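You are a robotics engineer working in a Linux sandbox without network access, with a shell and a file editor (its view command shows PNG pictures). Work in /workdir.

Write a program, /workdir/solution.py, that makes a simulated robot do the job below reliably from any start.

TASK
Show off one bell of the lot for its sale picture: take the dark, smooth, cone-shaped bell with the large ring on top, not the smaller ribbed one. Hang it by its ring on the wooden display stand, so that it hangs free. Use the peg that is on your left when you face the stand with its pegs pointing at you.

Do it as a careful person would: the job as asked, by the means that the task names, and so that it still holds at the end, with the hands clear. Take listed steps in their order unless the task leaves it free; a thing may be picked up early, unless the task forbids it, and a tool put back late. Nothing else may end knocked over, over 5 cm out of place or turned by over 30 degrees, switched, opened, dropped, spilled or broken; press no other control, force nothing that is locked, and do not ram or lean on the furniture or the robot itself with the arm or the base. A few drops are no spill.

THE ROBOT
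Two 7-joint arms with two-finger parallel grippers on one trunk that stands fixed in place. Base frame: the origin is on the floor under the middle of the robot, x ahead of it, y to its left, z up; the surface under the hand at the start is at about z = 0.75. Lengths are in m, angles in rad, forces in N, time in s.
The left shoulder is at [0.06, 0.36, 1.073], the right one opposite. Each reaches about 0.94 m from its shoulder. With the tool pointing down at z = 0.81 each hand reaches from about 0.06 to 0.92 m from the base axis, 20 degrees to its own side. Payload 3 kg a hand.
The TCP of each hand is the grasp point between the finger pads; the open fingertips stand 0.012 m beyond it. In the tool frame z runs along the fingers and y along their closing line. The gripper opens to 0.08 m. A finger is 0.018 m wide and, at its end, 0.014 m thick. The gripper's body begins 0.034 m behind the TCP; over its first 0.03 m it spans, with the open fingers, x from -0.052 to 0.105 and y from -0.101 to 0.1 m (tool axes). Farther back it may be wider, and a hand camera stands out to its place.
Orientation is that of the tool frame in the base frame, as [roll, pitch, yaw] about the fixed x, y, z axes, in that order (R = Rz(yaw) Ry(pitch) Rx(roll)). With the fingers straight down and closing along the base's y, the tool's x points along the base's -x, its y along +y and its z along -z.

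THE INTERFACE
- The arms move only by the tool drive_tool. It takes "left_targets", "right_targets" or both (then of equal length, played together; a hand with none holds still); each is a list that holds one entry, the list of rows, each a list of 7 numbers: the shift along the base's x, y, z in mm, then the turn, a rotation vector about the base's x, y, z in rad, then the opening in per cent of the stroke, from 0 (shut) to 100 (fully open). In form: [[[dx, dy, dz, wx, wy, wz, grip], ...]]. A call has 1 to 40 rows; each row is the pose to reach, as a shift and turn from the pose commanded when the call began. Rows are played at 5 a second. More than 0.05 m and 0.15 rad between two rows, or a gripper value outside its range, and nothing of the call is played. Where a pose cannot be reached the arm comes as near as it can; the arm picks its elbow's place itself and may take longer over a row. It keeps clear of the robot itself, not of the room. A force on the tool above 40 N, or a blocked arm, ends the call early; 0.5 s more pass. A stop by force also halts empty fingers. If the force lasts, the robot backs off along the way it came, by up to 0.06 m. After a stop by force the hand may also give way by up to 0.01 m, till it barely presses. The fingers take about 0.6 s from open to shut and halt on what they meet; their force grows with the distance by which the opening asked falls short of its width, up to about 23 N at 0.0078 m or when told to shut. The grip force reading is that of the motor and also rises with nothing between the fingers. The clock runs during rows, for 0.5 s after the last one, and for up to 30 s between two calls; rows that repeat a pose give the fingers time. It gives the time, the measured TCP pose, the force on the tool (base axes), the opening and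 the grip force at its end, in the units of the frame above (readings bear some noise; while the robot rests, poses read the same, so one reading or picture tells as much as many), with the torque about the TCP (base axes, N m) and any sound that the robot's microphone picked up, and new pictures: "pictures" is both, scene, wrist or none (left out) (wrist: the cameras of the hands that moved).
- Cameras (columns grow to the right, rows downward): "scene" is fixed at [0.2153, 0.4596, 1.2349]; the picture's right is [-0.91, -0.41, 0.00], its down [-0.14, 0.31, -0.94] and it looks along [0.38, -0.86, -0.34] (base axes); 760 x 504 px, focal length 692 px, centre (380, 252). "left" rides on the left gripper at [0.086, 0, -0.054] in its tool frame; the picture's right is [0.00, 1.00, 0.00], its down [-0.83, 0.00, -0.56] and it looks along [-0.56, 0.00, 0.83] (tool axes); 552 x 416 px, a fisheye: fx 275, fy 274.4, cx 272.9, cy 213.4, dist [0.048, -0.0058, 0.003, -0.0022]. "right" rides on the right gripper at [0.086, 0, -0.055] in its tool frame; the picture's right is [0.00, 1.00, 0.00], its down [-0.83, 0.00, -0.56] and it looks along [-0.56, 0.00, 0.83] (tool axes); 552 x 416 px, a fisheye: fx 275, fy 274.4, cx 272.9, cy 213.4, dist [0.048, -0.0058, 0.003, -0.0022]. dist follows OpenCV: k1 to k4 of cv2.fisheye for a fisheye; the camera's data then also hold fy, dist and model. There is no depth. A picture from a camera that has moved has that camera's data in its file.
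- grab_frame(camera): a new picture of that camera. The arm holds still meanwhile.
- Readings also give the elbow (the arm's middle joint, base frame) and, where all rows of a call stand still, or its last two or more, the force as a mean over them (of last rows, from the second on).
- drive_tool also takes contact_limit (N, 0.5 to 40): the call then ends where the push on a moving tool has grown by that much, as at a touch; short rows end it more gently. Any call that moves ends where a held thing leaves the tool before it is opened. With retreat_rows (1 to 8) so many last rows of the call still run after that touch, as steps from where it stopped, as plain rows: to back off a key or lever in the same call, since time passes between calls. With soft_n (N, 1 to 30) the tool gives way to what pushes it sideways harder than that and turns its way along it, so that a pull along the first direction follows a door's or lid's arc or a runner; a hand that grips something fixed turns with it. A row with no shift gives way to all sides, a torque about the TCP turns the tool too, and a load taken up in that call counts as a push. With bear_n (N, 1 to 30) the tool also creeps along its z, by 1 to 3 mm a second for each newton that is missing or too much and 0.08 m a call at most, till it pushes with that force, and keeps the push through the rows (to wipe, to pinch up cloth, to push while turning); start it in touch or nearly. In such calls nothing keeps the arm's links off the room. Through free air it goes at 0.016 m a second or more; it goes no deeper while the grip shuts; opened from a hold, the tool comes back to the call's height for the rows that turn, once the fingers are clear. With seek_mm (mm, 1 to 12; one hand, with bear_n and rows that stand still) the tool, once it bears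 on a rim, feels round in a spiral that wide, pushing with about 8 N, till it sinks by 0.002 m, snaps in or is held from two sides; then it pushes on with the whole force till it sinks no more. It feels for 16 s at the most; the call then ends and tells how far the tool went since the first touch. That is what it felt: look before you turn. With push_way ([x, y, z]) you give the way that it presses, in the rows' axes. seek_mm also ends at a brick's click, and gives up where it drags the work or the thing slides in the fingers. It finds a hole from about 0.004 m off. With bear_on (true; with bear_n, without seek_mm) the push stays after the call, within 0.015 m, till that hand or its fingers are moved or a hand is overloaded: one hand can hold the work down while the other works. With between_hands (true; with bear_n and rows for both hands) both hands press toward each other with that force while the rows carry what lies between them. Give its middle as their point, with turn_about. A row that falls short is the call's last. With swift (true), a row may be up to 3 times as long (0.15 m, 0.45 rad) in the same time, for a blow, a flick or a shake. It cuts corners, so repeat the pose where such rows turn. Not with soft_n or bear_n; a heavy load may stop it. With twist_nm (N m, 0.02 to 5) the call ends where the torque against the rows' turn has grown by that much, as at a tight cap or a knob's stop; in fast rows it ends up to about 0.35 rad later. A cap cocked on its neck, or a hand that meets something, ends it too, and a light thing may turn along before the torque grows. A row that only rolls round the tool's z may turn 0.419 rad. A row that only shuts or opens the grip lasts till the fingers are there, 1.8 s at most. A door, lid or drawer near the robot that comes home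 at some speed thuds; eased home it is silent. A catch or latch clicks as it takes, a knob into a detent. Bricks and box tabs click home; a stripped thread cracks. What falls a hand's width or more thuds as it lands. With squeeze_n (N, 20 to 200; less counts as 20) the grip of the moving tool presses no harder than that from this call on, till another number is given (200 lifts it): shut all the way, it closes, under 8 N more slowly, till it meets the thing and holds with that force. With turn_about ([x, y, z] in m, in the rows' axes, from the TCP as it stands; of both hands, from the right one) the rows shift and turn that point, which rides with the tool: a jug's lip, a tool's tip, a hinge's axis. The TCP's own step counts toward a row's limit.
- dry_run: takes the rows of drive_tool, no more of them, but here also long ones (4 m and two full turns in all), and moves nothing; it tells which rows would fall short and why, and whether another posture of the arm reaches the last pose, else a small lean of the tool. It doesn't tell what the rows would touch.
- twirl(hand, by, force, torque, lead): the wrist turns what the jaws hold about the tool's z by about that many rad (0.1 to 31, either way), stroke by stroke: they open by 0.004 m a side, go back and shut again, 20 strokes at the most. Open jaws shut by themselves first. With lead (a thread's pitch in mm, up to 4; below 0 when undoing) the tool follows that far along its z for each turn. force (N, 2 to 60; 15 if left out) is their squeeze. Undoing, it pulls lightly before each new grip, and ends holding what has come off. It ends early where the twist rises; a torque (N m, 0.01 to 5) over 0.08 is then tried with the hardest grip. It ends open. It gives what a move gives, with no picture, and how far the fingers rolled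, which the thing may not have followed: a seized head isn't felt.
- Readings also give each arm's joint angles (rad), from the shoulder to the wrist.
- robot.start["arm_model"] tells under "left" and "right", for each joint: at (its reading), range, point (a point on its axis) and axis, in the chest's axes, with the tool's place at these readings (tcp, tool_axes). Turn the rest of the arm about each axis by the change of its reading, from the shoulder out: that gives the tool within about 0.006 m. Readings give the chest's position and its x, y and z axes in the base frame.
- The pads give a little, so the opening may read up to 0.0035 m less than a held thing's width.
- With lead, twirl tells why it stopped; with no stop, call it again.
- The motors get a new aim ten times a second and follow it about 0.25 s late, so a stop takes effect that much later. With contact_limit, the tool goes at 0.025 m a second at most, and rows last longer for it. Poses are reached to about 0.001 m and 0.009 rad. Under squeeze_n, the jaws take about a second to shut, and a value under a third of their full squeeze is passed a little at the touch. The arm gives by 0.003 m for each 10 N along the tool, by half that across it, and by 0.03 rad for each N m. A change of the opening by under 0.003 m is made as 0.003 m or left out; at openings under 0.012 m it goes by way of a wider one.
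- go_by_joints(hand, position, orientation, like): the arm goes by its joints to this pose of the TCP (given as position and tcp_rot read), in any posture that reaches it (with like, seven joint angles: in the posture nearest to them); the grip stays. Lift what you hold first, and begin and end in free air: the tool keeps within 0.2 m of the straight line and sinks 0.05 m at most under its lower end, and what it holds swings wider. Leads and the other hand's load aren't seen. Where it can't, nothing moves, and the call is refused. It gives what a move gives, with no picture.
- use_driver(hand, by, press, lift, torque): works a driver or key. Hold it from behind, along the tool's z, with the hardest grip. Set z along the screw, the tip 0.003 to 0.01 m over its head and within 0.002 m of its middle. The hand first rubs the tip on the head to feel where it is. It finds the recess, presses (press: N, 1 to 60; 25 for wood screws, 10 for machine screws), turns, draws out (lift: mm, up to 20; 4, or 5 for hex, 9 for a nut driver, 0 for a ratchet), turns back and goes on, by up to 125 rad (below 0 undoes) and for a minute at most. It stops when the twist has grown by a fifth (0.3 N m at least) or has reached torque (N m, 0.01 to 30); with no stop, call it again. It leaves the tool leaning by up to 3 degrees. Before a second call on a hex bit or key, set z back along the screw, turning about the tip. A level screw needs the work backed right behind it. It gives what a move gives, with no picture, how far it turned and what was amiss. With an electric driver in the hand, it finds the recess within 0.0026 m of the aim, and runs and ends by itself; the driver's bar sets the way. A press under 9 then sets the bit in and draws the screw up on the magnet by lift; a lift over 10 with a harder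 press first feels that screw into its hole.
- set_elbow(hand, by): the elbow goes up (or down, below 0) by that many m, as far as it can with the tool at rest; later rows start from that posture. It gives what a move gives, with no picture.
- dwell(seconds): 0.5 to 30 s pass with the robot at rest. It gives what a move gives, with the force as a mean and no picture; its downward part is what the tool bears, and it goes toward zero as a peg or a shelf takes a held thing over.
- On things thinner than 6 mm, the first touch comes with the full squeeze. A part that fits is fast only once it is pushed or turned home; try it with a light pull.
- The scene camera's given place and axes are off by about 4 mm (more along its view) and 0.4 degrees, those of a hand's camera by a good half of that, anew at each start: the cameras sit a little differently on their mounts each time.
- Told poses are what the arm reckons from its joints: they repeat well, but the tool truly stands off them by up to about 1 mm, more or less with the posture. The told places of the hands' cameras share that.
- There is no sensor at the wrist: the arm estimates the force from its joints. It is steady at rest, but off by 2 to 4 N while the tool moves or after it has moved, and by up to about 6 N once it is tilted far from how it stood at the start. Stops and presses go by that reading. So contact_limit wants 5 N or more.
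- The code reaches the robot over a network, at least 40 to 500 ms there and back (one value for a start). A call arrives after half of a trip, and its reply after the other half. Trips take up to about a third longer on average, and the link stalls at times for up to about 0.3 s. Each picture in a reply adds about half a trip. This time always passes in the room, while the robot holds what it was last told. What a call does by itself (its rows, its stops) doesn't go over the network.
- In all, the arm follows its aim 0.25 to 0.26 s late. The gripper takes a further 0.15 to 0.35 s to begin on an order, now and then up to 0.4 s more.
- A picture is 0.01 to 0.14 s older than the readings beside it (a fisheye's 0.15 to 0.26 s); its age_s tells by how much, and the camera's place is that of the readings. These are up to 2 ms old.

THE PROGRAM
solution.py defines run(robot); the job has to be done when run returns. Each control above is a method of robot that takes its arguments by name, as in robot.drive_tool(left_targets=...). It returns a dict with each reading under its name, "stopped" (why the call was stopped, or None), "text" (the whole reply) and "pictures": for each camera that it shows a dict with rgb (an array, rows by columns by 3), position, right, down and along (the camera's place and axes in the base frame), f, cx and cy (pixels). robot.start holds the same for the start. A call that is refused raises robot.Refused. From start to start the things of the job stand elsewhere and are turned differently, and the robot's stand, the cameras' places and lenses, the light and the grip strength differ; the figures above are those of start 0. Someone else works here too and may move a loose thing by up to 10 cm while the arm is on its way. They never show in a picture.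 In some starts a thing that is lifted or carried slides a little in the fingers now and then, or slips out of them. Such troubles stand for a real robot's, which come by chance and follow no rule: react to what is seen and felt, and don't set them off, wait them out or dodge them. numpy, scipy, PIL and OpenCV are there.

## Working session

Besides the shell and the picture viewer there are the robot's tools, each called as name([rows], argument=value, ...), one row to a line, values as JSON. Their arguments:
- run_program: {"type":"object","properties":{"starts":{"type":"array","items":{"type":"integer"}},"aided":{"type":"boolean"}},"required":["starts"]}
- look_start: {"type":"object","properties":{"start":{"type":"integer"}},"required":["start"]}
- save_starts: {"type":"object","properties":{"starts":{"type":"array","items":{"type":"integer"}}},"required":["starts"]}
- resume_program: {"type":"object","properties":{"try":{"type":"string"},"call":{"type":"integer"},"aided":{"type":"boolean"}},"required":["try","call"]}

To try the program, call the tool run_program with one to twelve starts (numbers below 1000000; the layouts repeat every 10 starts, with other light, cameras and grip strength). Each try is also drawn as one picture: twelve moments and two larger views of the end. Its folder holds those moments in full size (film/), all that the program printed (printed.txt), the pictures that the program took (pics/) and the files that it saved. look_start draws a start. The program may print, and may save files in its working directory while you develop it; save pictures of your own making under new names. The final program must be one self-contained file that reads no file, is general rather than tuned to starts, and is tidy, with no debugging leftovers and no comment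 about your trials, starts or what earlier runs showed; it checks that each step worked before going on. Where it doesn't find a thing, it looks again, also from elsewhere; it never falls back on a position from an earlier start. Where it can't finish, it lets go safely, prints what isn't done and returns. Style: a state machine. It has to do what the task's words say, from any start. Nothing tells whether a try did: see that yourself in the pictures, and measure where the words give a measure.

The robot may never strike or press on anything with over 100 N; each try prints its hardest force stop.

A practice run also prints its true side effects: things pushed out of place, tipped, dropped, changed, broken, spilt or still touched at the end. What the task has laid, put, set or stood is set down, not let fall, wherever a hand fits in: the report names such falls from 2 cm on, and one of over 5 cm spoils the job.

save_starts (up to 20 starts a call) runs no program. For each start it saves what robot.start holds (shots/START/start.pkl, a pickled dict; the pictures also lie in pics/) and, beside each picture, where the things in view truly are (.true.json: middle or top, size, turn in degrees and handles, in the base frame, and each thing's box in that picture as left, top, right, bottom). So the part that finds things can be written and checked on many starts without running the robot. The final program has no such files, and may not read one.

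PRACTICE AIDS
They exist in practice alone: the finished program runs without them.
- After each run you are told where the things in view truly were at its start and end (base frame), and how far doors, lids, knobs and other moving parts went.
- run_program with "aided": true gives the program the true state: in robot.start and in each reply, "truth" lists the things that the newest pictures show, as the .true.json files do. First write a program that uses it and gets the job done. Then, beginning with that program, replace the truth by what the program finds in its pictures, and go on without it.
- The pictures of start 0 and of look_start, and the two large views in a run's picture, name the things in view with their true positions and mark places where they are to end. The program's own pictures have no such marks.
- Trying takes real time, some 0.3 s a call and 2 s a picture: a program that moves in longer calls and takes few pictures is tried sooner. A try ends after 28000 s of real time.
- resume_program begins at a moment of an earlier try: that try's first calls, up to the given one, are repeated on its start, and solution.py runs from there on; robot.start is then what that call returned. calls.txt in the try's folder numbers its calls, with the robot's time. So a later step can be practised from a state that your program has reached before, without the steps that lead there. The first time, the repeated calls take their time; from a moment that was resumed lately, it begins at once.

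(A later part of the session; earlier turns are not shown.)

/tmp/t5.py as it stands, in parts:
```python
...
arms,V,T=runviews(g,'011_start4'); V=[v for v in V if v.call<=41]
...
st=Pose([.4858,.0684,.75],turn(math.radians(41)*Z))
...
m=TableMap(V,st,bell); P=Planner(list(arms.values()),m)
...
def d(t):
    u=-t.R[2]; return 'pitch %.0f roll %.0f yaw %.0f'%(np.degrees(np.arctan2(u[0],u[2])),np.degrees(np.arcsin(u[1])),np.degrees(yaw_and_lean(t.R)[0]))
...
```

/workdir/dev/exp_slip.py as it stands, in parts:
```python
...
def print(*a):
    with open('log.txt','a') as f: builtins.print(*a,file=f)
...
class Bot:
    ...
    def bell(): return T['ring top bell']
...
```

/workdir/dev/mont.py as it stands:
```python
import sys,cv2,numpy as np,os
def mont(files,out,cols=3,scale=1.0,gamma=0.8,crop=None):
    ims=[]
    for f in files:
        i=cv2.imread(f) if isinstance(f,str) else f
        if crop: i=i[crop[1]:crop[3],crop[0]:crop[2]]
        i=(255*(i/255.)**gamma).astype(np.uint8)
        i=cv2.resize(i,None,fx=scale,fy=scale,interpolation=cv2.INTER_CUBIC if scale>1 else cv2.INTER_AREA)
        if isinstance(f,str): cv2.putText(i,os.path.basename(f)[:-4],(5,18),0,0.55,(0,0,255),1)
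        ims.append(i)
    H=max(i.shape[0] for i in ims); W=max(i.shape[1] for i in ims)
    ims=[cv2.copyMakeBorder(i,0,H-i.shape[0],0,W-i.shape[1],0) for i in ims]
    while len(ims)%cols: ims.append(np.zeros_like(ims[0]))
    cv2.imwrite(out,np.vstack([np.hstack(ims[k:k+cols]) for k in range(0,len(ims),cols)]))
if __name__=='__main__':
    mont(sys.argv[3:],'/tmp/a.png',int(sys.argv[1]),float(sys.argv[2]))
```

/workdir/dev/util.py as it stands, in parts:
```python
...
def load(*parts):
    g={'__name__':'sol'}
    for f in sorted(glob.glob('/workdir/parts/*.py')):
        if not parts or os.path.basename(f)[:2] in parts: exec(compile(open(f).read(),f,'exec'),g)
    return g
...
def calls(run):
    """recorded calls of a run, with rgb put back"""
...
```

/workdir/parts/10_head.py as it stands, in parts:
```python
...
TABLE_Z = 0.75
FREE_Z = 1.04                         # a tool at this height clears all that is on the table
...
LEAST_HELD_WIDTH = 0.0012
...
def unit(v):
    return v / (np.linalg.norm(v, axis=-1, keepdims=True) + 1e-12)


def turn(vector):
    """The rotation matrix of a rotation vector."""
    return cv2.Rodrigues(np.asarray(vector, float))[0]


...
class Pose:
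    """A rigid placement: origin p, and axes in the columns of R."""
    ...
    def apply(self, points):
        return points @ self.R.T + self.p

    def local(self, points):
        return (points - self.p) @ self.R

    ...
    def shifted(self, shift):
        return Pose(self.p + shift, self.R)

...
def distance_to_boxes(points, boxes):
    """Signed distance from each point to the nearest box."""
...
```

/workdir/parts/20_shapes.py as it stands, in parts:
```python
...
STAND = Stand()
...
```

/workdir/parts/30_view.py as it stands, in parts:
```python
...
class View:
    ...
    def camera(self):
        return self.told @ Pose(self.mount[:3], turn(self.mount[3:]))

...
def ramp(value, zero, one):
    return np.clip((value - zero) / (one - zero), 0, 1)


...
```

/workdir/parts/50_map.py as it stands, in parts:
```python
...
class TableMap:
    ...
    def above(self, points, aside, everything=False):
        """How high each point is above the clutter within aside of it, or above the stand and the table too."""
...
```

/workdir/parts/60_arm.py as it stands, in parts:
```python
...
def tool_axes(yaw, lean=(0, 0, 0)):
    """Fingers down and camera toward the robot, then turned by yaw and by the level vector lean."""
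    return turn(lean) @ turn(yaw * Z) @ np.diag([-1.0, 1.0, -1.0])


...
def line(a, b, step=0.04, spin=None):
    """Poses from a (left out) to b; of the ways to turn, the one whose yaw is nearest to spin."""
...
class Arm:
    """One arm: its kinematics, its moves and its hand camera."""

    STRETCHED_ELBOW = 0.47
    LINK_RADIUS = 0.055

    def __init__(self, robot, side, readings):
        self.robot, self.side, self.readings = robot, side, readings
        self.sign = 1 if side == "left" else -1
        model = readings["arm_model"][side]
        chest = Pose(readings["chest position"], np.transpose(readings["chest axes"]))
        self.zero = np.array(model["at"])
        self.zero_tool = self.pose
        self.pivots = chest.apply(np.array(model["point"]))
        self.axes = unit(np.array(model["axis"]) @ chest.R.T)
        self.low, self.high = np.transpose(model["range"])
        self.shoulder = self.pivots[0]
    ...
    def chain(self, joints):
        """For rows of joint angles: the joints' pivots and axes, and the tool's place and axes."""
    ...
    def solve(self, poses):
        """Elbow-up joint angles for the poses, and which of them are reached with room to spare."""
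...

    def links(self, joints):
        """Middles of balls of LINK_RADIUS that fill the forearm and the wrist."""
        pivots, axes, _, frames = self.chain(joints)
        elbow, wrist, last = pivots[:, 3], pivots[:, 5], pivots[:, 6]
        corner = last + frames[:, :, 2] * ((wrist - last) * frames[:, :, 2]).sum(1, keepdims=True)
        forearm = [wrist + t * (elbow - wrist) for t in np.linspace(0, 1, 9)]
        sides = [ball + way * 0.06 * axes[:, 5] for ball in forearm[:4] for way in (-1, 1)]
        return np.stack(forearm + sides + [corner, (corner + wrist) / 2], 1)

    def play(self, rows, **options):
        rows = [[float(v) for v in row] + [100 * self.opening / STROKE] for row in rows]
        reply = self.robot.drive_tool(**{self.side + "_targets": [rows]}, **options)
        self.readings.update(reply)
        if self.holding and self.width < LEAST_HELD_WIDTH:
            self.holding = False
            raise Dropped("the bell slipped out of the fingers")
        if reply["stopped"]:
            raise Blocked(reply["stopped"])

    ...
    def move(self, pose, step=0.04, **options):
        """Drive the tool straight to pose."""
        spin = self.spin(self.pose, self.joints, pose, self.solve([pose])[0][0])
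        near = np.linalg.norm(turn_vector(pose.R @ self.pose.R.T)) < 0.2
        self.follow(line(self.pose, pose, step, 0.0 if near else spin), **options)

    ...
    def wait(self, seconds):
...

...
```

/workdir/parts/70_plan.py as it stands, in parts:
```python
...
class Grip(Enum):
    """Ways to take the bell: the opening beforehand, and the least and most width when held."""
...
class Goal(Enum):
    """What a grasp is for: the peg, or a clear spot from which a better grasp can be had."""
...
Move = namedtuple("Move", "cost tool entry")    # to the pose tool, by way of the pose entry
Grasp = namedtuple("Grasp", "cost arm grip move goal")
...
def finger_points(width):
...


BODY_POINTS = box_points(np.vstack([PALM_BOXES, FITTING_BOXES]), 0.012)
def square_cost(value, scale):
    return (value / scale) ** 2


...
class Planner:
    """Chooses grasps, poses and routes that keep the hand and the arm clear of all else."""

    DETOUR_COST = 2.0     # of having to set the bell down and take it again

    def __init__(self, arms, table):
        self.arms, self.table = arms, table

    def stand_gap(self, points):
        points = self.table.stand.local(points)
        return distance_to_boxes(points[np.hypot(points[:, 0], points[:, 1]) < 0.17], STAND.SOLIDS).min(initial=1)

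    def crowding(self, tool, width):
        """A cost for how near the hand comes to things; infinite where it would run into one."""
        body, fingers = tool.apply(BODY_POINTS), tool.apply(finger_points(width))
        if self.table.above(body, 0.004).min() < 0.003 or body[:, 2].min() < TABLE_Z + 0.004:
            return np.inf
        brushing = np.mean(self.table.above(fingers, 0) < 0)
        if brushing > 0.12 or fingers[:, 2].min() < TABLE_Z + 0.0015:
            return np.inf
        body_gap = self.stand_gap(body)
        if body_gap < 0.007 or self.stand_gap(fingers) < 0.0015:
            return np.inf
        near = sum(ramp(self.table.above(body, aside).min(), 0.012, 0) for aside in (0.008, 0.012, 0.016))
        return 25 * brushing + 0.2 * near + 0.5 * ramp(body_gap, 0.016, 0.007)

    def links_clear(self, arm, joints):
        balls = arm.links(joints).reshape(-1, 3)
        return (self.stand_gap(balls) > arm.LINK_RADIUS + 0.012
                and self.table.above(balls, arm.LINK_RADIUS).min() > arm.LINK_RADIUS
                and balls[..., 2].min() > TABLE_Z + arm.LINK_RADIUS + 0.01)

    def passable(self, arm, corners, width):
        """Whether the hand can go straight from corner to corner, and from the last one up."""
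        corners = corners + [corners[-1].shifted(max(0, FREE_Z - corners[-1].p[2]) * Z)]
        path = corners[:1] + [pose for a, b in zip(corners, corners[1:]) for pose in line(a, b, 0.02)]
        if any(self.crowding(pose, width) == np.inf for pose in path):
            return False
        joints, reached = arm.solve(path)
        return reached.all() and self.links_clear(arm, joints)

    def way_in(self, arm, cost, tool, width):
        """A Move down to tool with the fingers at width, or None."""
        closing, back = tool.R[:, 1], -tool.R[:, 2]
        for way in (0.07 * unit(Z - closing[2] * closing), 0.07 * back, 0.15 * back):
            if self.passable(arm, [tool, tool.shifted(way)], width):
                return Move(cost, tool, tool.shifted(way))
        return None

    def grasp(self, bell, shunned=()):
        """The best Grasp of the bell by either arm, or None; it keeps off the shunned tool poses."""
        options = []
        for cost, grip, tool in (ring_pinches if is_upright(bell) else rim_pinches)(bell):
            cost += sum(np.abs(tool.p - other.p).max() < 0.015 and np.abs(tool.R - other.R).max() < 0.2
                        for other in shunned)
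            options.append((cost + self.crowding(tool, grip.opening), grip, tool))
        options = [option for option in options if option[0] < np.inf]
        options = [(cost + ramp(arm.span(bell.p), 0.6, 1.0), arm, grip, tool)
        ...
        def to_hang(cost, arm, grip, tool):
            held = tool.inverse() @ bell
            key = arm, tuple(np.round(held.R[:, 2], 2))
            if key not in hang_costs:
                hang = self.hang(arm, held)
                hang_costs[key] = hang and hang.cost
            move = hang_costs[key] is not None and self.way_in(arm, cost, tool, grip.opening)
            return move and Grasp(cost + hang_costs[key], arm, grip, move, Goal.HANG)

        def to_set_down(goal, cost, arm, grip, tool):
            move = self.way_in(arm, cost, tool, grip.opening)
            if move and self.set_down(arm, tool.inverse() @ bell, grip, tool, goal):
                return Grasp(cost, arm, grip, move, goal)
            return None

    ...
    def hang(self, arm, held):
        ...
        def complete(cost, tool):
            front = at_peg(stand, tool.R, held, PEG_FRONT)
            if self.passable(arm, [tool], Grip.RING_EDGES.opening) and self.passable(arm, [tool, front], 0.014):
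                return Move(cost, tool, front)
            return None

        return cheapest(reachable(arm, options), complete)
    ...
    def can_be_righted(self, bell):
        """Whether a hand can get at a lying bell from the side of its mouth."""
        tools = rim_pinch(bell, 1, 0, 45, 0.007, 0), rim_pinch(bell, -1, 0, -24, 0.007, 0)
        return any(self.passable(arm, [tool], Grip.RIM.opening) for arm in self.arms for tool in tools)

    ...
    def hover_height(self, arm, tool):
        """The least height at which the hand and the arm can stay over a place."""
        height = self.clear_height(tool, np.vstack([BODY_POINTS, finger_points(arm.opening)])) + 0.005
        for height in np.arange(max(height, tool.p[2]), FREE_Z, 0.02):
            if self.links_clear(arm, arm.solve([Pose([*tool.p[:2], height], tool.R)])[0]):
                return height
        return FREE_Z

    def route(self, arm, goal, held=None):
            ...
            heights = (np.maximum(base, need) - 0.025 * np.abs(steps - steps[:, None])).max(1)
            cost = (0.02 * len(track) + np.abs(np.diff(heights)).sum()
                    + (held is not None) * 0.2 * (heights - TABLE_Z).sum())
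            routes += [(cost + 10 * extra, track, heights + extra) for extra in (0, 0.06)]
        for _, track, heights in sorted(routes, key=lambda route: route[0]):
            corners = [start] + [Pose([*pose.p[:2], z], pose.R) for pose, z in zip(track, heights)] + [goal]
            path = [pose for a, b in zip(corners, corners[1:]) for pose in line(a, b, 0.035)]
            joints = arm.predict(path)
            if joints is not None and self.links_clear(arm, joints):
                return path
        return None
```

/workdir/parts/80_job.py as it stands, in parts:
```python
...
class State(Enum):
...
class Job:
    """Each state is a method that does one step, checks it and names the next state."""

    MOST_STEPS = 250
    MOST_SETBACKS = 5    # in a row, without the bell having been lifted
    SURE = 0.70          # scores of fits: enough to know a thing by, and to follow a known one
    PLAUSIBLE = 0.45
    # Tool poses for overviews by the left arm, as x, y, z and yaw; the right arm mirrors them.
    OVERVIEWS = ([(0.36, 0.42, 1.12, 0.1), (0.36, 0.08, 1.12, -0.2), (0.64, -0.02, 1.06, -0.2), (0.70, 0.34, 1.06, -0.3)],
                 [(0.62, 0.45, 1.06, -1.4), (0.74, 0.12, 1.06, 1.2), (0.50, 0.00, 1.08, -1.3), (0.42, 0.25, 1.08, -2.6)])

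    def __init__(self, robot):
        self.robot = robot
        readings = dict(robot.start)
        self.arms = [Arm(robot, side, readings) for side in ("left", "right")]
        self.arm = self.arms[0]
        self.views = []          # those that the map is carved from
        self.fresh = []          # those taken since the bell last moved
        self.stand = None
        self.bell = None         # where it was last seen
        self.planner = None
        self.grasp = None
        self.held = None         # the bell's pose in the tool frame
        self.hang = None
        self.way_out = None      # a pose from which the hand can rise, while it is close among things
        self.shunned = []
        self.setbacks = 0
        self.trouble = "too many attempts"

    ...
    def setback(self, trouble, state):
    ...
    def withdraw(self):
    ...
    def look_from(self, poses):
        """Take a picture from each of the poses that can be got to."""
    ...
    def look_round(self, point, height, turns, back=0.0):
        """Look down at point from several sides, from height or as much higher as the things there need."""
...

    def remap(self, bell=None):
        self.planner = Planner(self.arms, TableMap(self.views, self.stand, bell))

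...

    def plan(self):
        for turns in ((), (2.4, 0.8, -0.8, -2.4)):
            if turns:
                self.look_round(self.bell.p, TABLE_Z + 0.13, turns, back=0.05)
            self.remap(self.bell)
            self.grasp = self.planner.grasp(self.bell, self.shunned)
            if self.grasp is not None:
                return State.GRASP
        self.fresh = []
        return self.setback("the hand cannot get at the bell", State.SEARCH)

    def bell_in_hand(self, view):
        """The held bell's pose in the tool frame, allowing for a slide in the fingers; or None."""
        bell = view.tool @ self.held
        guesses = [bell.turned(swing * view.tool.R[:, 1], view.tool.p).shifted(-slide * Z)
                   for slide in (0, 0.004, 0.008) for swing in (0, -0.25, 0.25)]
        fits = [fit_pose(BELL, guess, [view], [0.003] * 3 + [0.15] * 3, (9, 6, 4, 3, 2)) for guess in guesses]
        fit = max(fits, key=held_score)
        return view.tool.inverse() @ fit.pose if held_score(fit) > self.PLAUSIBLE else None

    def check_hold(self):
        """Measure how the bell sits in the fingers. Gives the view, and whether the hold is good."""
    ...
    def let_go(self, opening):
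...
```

```bash
cd /workdir && cat >> /tmp/t5.py <<'E'
print('--- why')
arm=arms['left']
for o,k in [a for a in sorted(zip(opts,ok),key=lambda a:a[0][0]) if a[1]][:5]:
    tool=o[2]; closing,back=tool.R[:,1],-tool.R[:,2]
    for way in (0.07 * unit(Z - closing[2] * closing), 0.07 * back, 0.15 * back):
        corners=[tool,tool.shifted(way)]; corners = corners + [corners[-1].shifted(max(0, FREE_Z - corners[-1].p[2]) * Z)]
        path = corners[:1] + [pose for a, b in zip(corners, corners[1:]) for pose in line(a, b, 0.02)]
        j,r=arm.solve(path); balls=arm.links(j)
        print(d(tool),'crowd',''.join('X' if P.crowding(p,o[1].opening)==np.inf else '.' for p in path),'reach',''.join('.' if x else 'X' for x in r),'links',P.links_clear(arm,j),'stand %.3f'%(P.stand_gap(balls.reshape(-1,3))-.055),'clut %.3f'%(m.above(balls,.055).min()-.055),'j4 %.2f'%j[0,3])
print(arm.low,arm.high)
E
python /tmp/t5.py | sed -n '/--- why/,$p'
```

```text
--- why
pitch 29 roll -0 yaw 7 crowd .............. reach .............. links False stand -0.012 clut 0.066 j4 0.83
pitch 29 roll -0 yaw 7 crowd ............... reach ............... links False stand -0.012 clut 0.066 j4 0.83
pitch 29 roll -0 yaw 7 crowd ............... reach ............... links False stand -0.012 clut 0.066 j4 0.83
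pitch -29 roll 0 yaw -173 crowd .............. reach .............. links False stand -0.012 clut 0.066 j4 0.83
pitch -29 roll 0 yaw -173 crowd ............... reach ............... links False stand -0.012 clut 0.066 j4 0.83
pitch -29 roll 0 yaw -173 crowd ............... reach ............... links False stand -0.012 clut 0.066 j4 0.83
pitch 20 roll -12 yaw -63 crowd .............. reach .............. links True stand 0.028 clut 0.097 j4 0.64
pitch 20 roll -12 yaw -63 crowd ............... reach ............... links True stand 0.028 clut 0.097 j4 0.64
pitch 20 roll -12 yaw -63 crowd ............... reach ............... links True stand 0.028 clut 0.097 j4 0.64
pitch 29 roll -0 yaw 15 crowd ............... reach ............... links False stand -0.015 clut 0.052 j4 0.68
pitch 29 roll -0 yaw 15 crowd ............... reach ............... links False stand -0.015 clut 0.052 j4 0.68
pitch 29 roll -0 yaw 15 crowd ................ reach ................ links False stand -0.015 clut 0.052 j4 0.68
pitch -29 roll 0 yaw -165 crowd ............... reach ............... links False stand -0.015 clut 0.052 j4 0.68
pitch -29 roll 0 yaw -165 crowd ............... reach ............... links False stand -0.015 clut 0.052 j4 0.68
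pitch -29 roll 0 yaw -165 crowd ................ reach ................ links False stand -0.015 clut 0.052 j4 0.68
[-2.862 -1.728 -2.862  0.105 -2.862 -0.576 -3.648] [2.862 1.728 2.862 3.037 2.862 3.124 2.077]
```

```bash
cd /workdir && cat >> /tmp/t5.py <<'E'
print('--- balls')
o=[a for a in sorted(zip(opts,ok),key=lambda a:a[0][0]) if a[1]][0][0]
j,r=arm.solve([o[2]]); print(j, o[2].p); pv=arm.chain(j)[0][0]; print(pv)
b=arm.links(j)[0]; print(np.c_[b,distance_to_boxes(st.local(b),STAND.SOLIDS)])
E
python /tmp/t5.py | sed -n '/--- balls/,$p'
```

```text
--- balls
[[ 0.364  1.316 -0.151  0.831 -0.171  0.548  0.613]] [0.894 0.129 0.791]
[[0.06  0.36  1.073]
 [0.06  0.36  1.073]
 [0.346 0.251 1.153]
 [0.37  0.256 1.074]
 [0.724 0.157 0.936]
 [0.724 0.157 0.936]
 [0.845 0.122 0.878]]
[[0.724 0.157 0.936 0.194]
 [0.68  0.17  0.953 0.152]
 [0.635 0.182 0.971 0.115]
 [0.591 0.194 0.988 0.091]
 [0.547 0.206 1.005 0.085]
 [0.503 0.219 1.022 0.104]
 [0.458 0.231 1.039 0.138]
 [0.414 0.243 1.056 0.179]
 [0.37  0.256 1.074 0.22 ]
 [0.701 0.105 0.919 0.16 ]
 [0.748 0.21  0.953 0.228]
 [0.656 0.117 0.936 0.119]
 [0.703 0.222 0.97  0.193]
 [0.612 0.129 0.953 0.082]
 [0.659 0.234 0.988 0.165]
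 [0.568 0.142 0.971 0.043]
 [0.615 0.247 1.005 0.146]
 [0.793 0.115 0.971 0.254]
 [0.758 0.136 0.954 0.223]]
```

View /workdir/runs/011_start1/film.png

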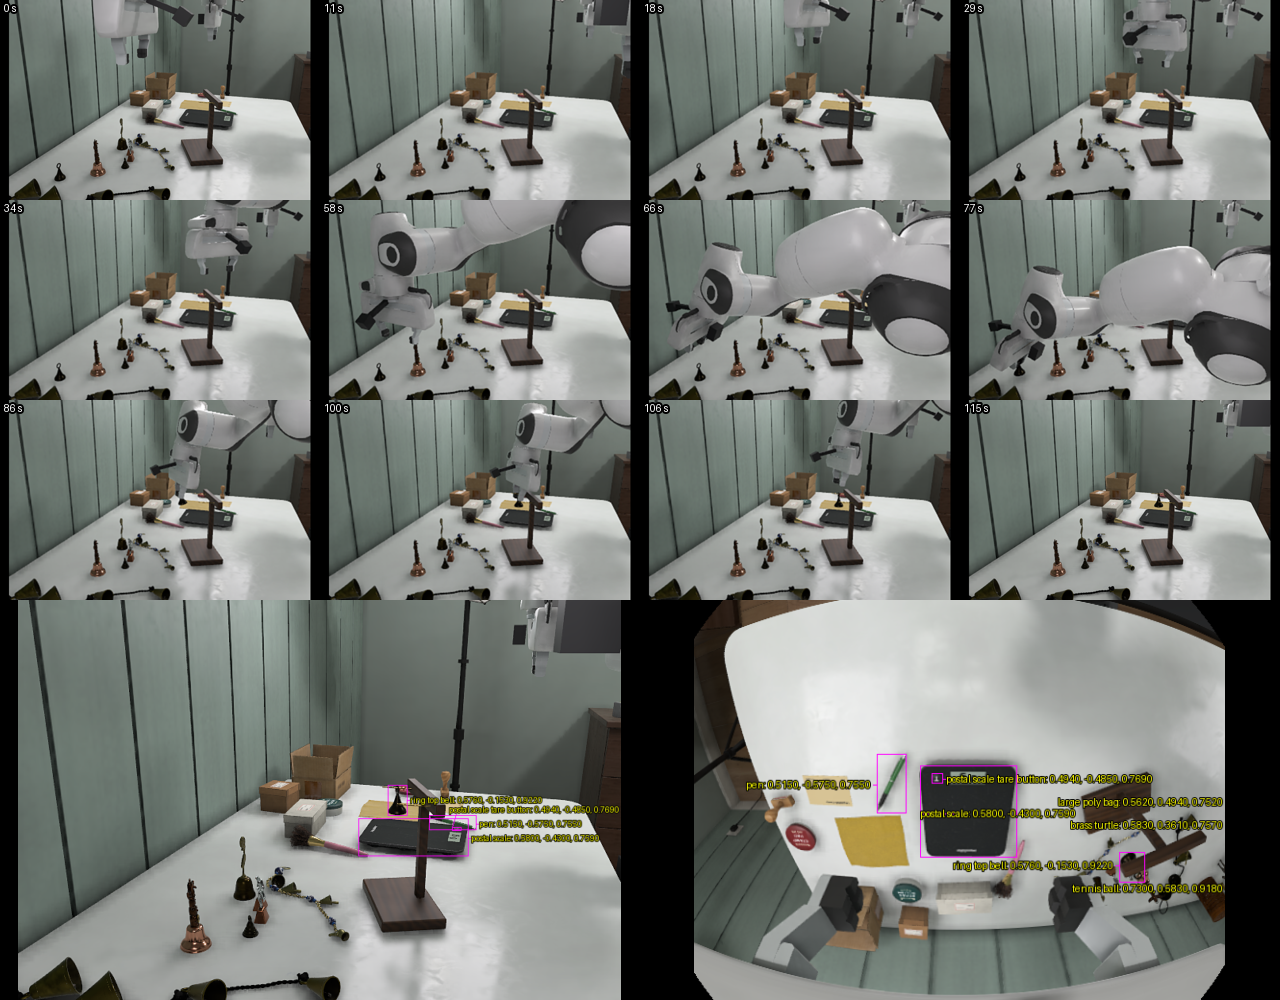

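```bash
cd /workdir && python - <<'E'
import sys; sys.path.insert(0,'dev')
from util import *
g=load(); C=calls('011_start4'); np.set_printoptions(precision=3,suppress=True)
for s in('left','right'):
    a=g['Arm'](None,s,dict(C[0][2])); print(s,a.zero); print(np.c_[a.pivots,a.axes])
E
python - <<'E'
import cv2,numpy as np,glob
a=cv2.imread(sorted(glob.glob('/workdir/runs/011_start1/film/*'))[7]); b=cv2.imread(sorted(glob.glob('/workdir/runs/009_start0/film/*'))[8])
print(sorted(glob.glob('/workdir/runs/011_start1/film/*'))[:3],a.shape)
cv2.imwrite('/tmp/a.png',np.hstack([a,b]))
E
```

```text
left [ 0.057 -0.337  0.088  2.387  0.033  1.09   0.125]
[[ 0.06   0.36   1.073  0.     0.    -1.   ]
 [ 0.06   0.36   1.073  0.057  0.998  0.   ]
 [-0.044  0.366  1.371  0.33  -0.019 -0.944]
 [ 0.033  0.354  1.398  0.14   0.99   0.029]
 [ 0.408  0.304  1.294 -0.88   0.11   0.462]
 [ 0.408  0.304  1.294  0.125  0.992  0.   ]
 [ 0.496  0.293  1.187  0.    -0.     1.   ]]
right [ 0.112  0.03   0.085  2.041 -0.002  1.071  0.199]
[[ 0.06  -0.36   1.073  0.     0.     1.   ]
 [ 0.06  -0.36   1.073 -0.112  0.994  0.   ]
 [ 0.069 -0.359  1.389  0.029  0.003  1.   ]
 [ 0.15  -0.343  1.386 -0.195  0.981  0.002]
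 [ 0.519 -0.269  1.274  0.86   0.173 -0.48 ]
 [ 0.519 -0.269  1.274 -0.196  0.981  0.001]
 [ 0.606 -0.252  1.167 -0.001  0.001 -1.   ]]
['/workdir/runs/011_start1/film/00_0s.png', '/workdir/runs/011_start1/film/01_11s.png', '/workdir/runs/011_start1/film/02_18s.png'] (400, 640, 3)
```

View /tmp/a.png

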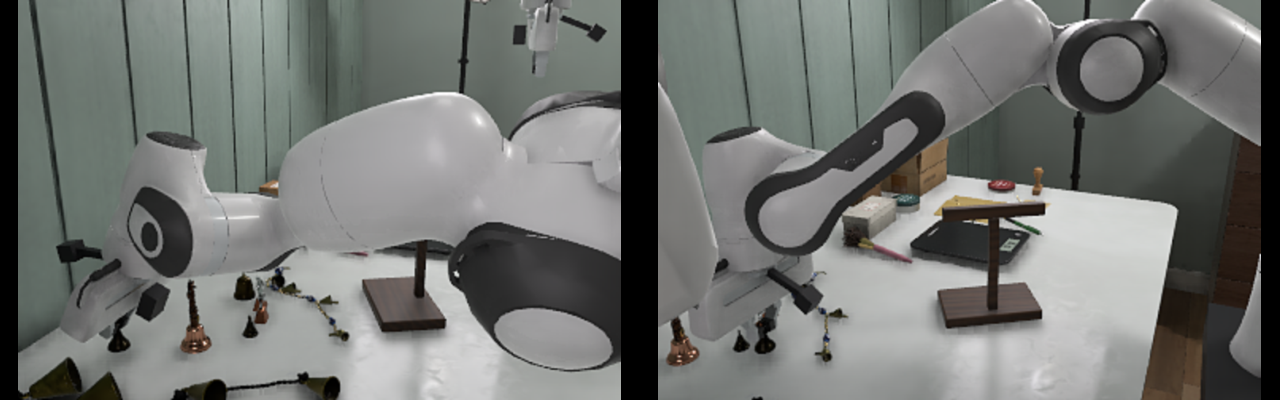

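```bash
cd /workdir && python - <<'E'
p='parts/60_arm.py'; s=open(p).read()
a=s.index("    def links(self, joints):"); b=s.index("    def play(")
s=s[:a]+'''    def links(self, joints):
        """Middles of balls of LINK_RADIUS that fill the elbow, the forearm and the wrist."""
        pivots, axes, _, frames = self.chain(joints)
        elbow, wrist, last = pivots[:, 3], pivots[:, 5], pivots[:, 6]
        corner = last + frames[:, :, 2] * ((wrist - last) * frames[:, :, 2]).sum(1, keepdims=True)
        forearm = [wrist + self.sign * (back * axes[:, 4] - inward * axes[:, 5]) for back, inward in self.FOREARM]
        ends = [elbow - 0.05 * axes[:, 3], elbow + 0.05 * axes[:, 3], corner, (corner + wrist) / 2]
        return np.stack(forearm + ends, 1)

'''+s[b:]
s=s.replace('''    LINK_RADIUS = 0.055
''','''    LINK_RADIUS = 0.055
    # The forearm bows inward near the wrist: distances back from the wrist, and inward.
    FOREARM = [(0, 0), (0, 0.075), (0.05, 0.065), (0.10, 0.055), (0.15, 0.04), (0.19, 0.02), (0.22, 0), (0.27, 0),
               (0.32, 0), (0.38, 0)]
''')
s=s.replace('''        if self.holding and self.width < LEAST_HELD_WIDTH:
''','''        if self.holding and (self.width < LEAST_HELD_WIDTH or "left the tool" in (reply["stopped"] or "")):
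''')
open(p,'w').write(s)

p='parts/70_plan.py'; s=open(p).read()
a=s.index("    def crowding(self, tool, width):"); b=s.index("    def grasp(self")
s=s[:a]+'''    def crowding(self, tool, width):
        """A cost for how near the hand comes to things; infinite where it would run into one."""
        body, fingers = tool.apply(BODY_POINTS), tool.apply(finger_points(width))
        if self.table.above(body, 0).min() < 0 or body[:, 2].min() < TABLE_Z + 0.004:
            return np.inf
        brushing = np.mean(self.table.above(fingers, 0) < 0)
        if brushing > 0.2 or fingers[:, 2].min() < TABLE_Z + 0.0015:
            return np.inf
        body_gap = self.stand_gap(body)
        if body_gap < 0.005 or self.stand_gap(fingers) < 0.0015:
            return np.inf
        near = sum(ramp(self.table.above(body, aside).min(), 0.012, 0) for aside in (0.008, 0.012, 0.016))
        grazing = ramp(self.table.above(body, 0.004).min(), 0.005, -0.003)
        return 25 * brushing + 0.2 * near + 2.5 * grazing + square_cost(max(0, 0.016 - body_gap), 0.01)

    def link_gap(self, arm, joints):
        """How near the arm's links come to anything, at the least."""
        balls = arm.links(joints).reshape(-1, 3)
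        return min(self.stand_gap(balls), self.table.above(balls, arm.LINK_RADIUS).min() + 0.01,
                   balls[:, 2].min() - TABLE_Z) - arm.LINK_RADIUS

    def passage(self, arm, corners, width):
        """The cost of the tightest place as the hand goes from corner to corner, and from the last one up."""
        corners = corners + [corners[-1].shifted(max(0, FREE_Z - corners[-1].p[2]) * Z)]
        path = corners[:1] + [pose for a, b in zip(corners, corners[1:]) for pose in line(a, b, 0.02)]
        cost = max(self.crowding(pose, width) for pose in path)
        if cost == np.inf:
            return cost
        joints, reached = arm.solve(path)
        gap = self.link_gap(arm, joints)
        return cost + ramp(gap, 0.025, 0.005) if reached.all() and gap > self.LEAST_LINK_GAP else np.inf

    def way_in(self, arm, cost, tool, width):
        """A Move down to tool with the fingers at width, or None; cost covers the pose itself."""
        closing, back, best = tool.R[:, 1], -tool.R[:, 2], None
        for way in (0.07 * unit(Z - closing[2] * closing), 0.07 * back, 0.15 * back):
            extra = self.passage(arm, [tool, tool.shifted(way)], width) - self.crowding(tool, width)
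            if cost + extra < (best.cost if best else np.inf):
                best = Move(cost + extra, tool, tool.shifted(way))
            if extra < 0.1:
                break
        return best

'''+s[b:]
s=s.replace("    DETOUR_COST = 2.0     # of having to set the bell down and take it again\n","    DETOUR_COST = 2.0     # of having to set the bell down and take it again\n    LEAST_LINK_GAP = 0.007\n")
s=s.replace("Grasp(cost + hang_costs[key], arm, grip, move, Goal.HANG)","Grasp(move.cost + hang_costs[key], arm, grip, move, Goal.HANG)")
s=s.replace("return Grasp(cost, arm, grip, move, goal)","return Grasp(move.cost, arm, grip, move, goal)")
s=s.replace('''            if self.passable(arm, [tool], Grip.RING_EDGES.opening) and self.passable(arm, [tool, front], 0.014):
                return Move(cost, tool, front)
            return None
''','''            cost += max(self.passage(arm, [tool], Grip.RING_EDGES.opening), self.passage(arm, [tool, front], 0.014))
            return Move(cost, tool, front) if cost < np.inf else None
''')
s=s.replace("return any(self.passable(arm, [tool], Grip.RIM.opening) for arm in self.arms for tool in tools)","return any(self.passage(arm, [tool], Grip.RIM.opening) < 0.5 for arm in self.arms for tool in tools)")
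s=s.replace("if self.links_clear(arm, arm.solve([Pose([*tool.p[:2], height], tool.R)])[0]):","if self.link_gap(arm, arm.solve([Pose([*tool.p[:2], height], tool.R)])[0]) > 0.02:")
s=s.replace("if joints is not None and self.links_clear(arm, joints):","if joints is not None and self.link_gap(arm, joints) > self.LEAST_LINK_GAP:")
open(p,'w').write(s)

p='parts/80_job.py'; s=open(p).read()
a=s.index("    def plan(self):"); b=s.index("    def bell_in_hand(")
s=s[:a]+'''    def plan(self):
        """Choose a grasp. Where there seems to be little room, more views show how much there truly is."""
        for more_views in (self.look_from_above, self.look_from_low, None):
            self.remap(self.bell)
            self.grasp = self.planner.grasp(self.bell, self.shunned)
            if more_views is None or self.grasp is not None and self.grasp.cost < self.EASY:
                break
            more_views(self.bell.p)
        if self.grasp is not None:
            return State.GRASP
        self.fresh = []
        return self.setback("the hand cannot get at the bell", State.SEARCH)

'''+s[b:]
s=s.replace('''    def remap(self, bell=None):''','''    def look_from_above(self, point):
        """Look straight down from both sides of point, with the hand leaning outward under its camera."""
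        bearing = self.arm.bearing(point)
        out, side = turn(bearing * Z).T[:2]
        axes = tool_axes(bearing + math.pi, -0.6 * side)
        self.look_from([Pose(np.r_[point[:2], 1.0] - 0.03 * out + way * side, axes) for way in (-0.1, 0.1)])

    def look_from_low(self, point):
        self.look_round(point, TABLE_Z + 0.13, (2.4, 0.8, -0.8, -2.4), back=0.05)

    def remap(self, bell=None):''')
s=s.replace("    PLAUSIBLE = 0.45\n","    PLAUSIBLE = 0.45\n    EASY = 2.0           # the cost of a grasp that is not worth improving on\n")
s=s.replace('''        arm = self.arm
        if self.held is not None and arm.width > LEAST_HELD_WIDTH:
            self.withdraw()
            self.check_hold()
            return State.SET_DOWN
        self.let_go(max(arm.opening, Grip.RING_EDGES.opening))
        self.withdraw()
        arm.wait(1.5)
''','''        arm = self.arm
        arm.wait(1.0)
        if self.held is not None and arm.width > LEAST_HELD_WIDTH:
            arm.holding = True
            self.withdraw()
            self.check_hold()
            return State.SET_DOWN
        self.let_go(max(arm.opening, Grip.RING_EDGES.opening))
        self.withdraw()
''')
open(p,'w').write(s)
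E
./build.sh dev/hooks.py dev/trace.py; python /tmp/t2.py | cut -c1-150
```

```text
1684 solution.py
0 flower 110.000015
    right RING_EDGES HANG cost 0.40 (pick 0.40) pitch -0 roll -0 yaw 179 ring [ 0.  0. -2.] entry [0.   0.   0.07] 1.1 34 0.1
    right RIM LIE cost 5.25 (pick 5.25) pitch -6 roll -0 yaw 57 ring [-33.909   0.     12.174] entry [0.   0.   0.07] 0.3 34 0.1
    left RIM LIE cost 2.00 (pick 2.00) pitch 3 roll -0 yaw -65 ring [36.483 -0.    12.096] entry [0.   0.   0.07] 2.9 20 0.0
1 flower 110.000015
    left RING_EDGES HANG cost 1.63 (pick 1.52) pitch 25 roll -0 yaw 1 ring [-0.  0. -2.] entry [0.   0.   0.07] 0.7 36 0.1
    None 0.2 None 0.0
    left RIM LIE cost 2.00 (pick 2.00) pitch 3 roll -0 yaw -65 ring [36.483 -0.    12.096] entry [0.   0.   0.07] 3.2 20 0.0
4 flower 110.000015
    left RING_EDGES HANG cost 3.29 (pick 3.21) pitch 25 roll -0 yaw 0 ring [-0.  0.  3.] entry [0.   0.   0.07] 0.7 36 0.1
    None 0.1 None 0.0
    left RIM LIE cost 2.00 (pick 2.00) pitch 3 roll -0 yaw -65 ring [36.483 -0.    12.096] entry [0.   0.   0.07] 2.5 20 0.0
5 flower 110.000015
    right RING_EDGES HANG cost 0.58 (pick 0.57) pitch -10 roll -0 yaw 140 ring [ 0. -0. -2.] entry [-0.009  0.008  0.069] 1.3 32 0.1
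    right RIM LIE cost 2.52 (pick 2.52) pitch 9 roll -0 yaw 57 ring [-33.795   0.     19.483] entry [-0.006 -0.009  0.069] 0.3 32 0.1
    left RIM LIE cost 2.00 (pick 2.00) pitch 3 roll -0 yaw -65 ring [36.483 -0.    12.096] entry [0.   0.   0.07] 2.9 20 0.0
7 flower 110.000015
    left RING_EDGES HANG cost 0.92 (pick 0.79) pitch 10 roll 12 yaw 9 ring [-0. -0. -1.] entry [-0.002  0.014  0.068] 3.6 36 0.1
    None 0.2 None 0.0
    left RIM LIE cost 2.00 (pick 2.00) pitch 3 roll -0 yaw -65 ring [36.483 -0.    12.096] entry [0.   0.   0.07] 3.1 20 0.0
9 flower 110.000015
    left RING_EDGES HANG cost 1.68 (pick 1.50) pitch -15 roll 22 yaw 14 ring [0. 0. 3.] entry [-0.008  0.025  0.065] 2.2 31 0.1
    left RIM LIE cost 6.67 (pick 6.67) pitch -12 roll -0 yaw 57 ring [-34.457   0.      8.277] entry [0.   0.   0.07] 0.2 32 0.1
    left RIM LIE cost 2.00 (pick 2.00) pitch 3 roll -0 yaw -65 ring [36.483 -0.    12.096] entry [0.   0.   0.07] 2.8 20 0.0
```

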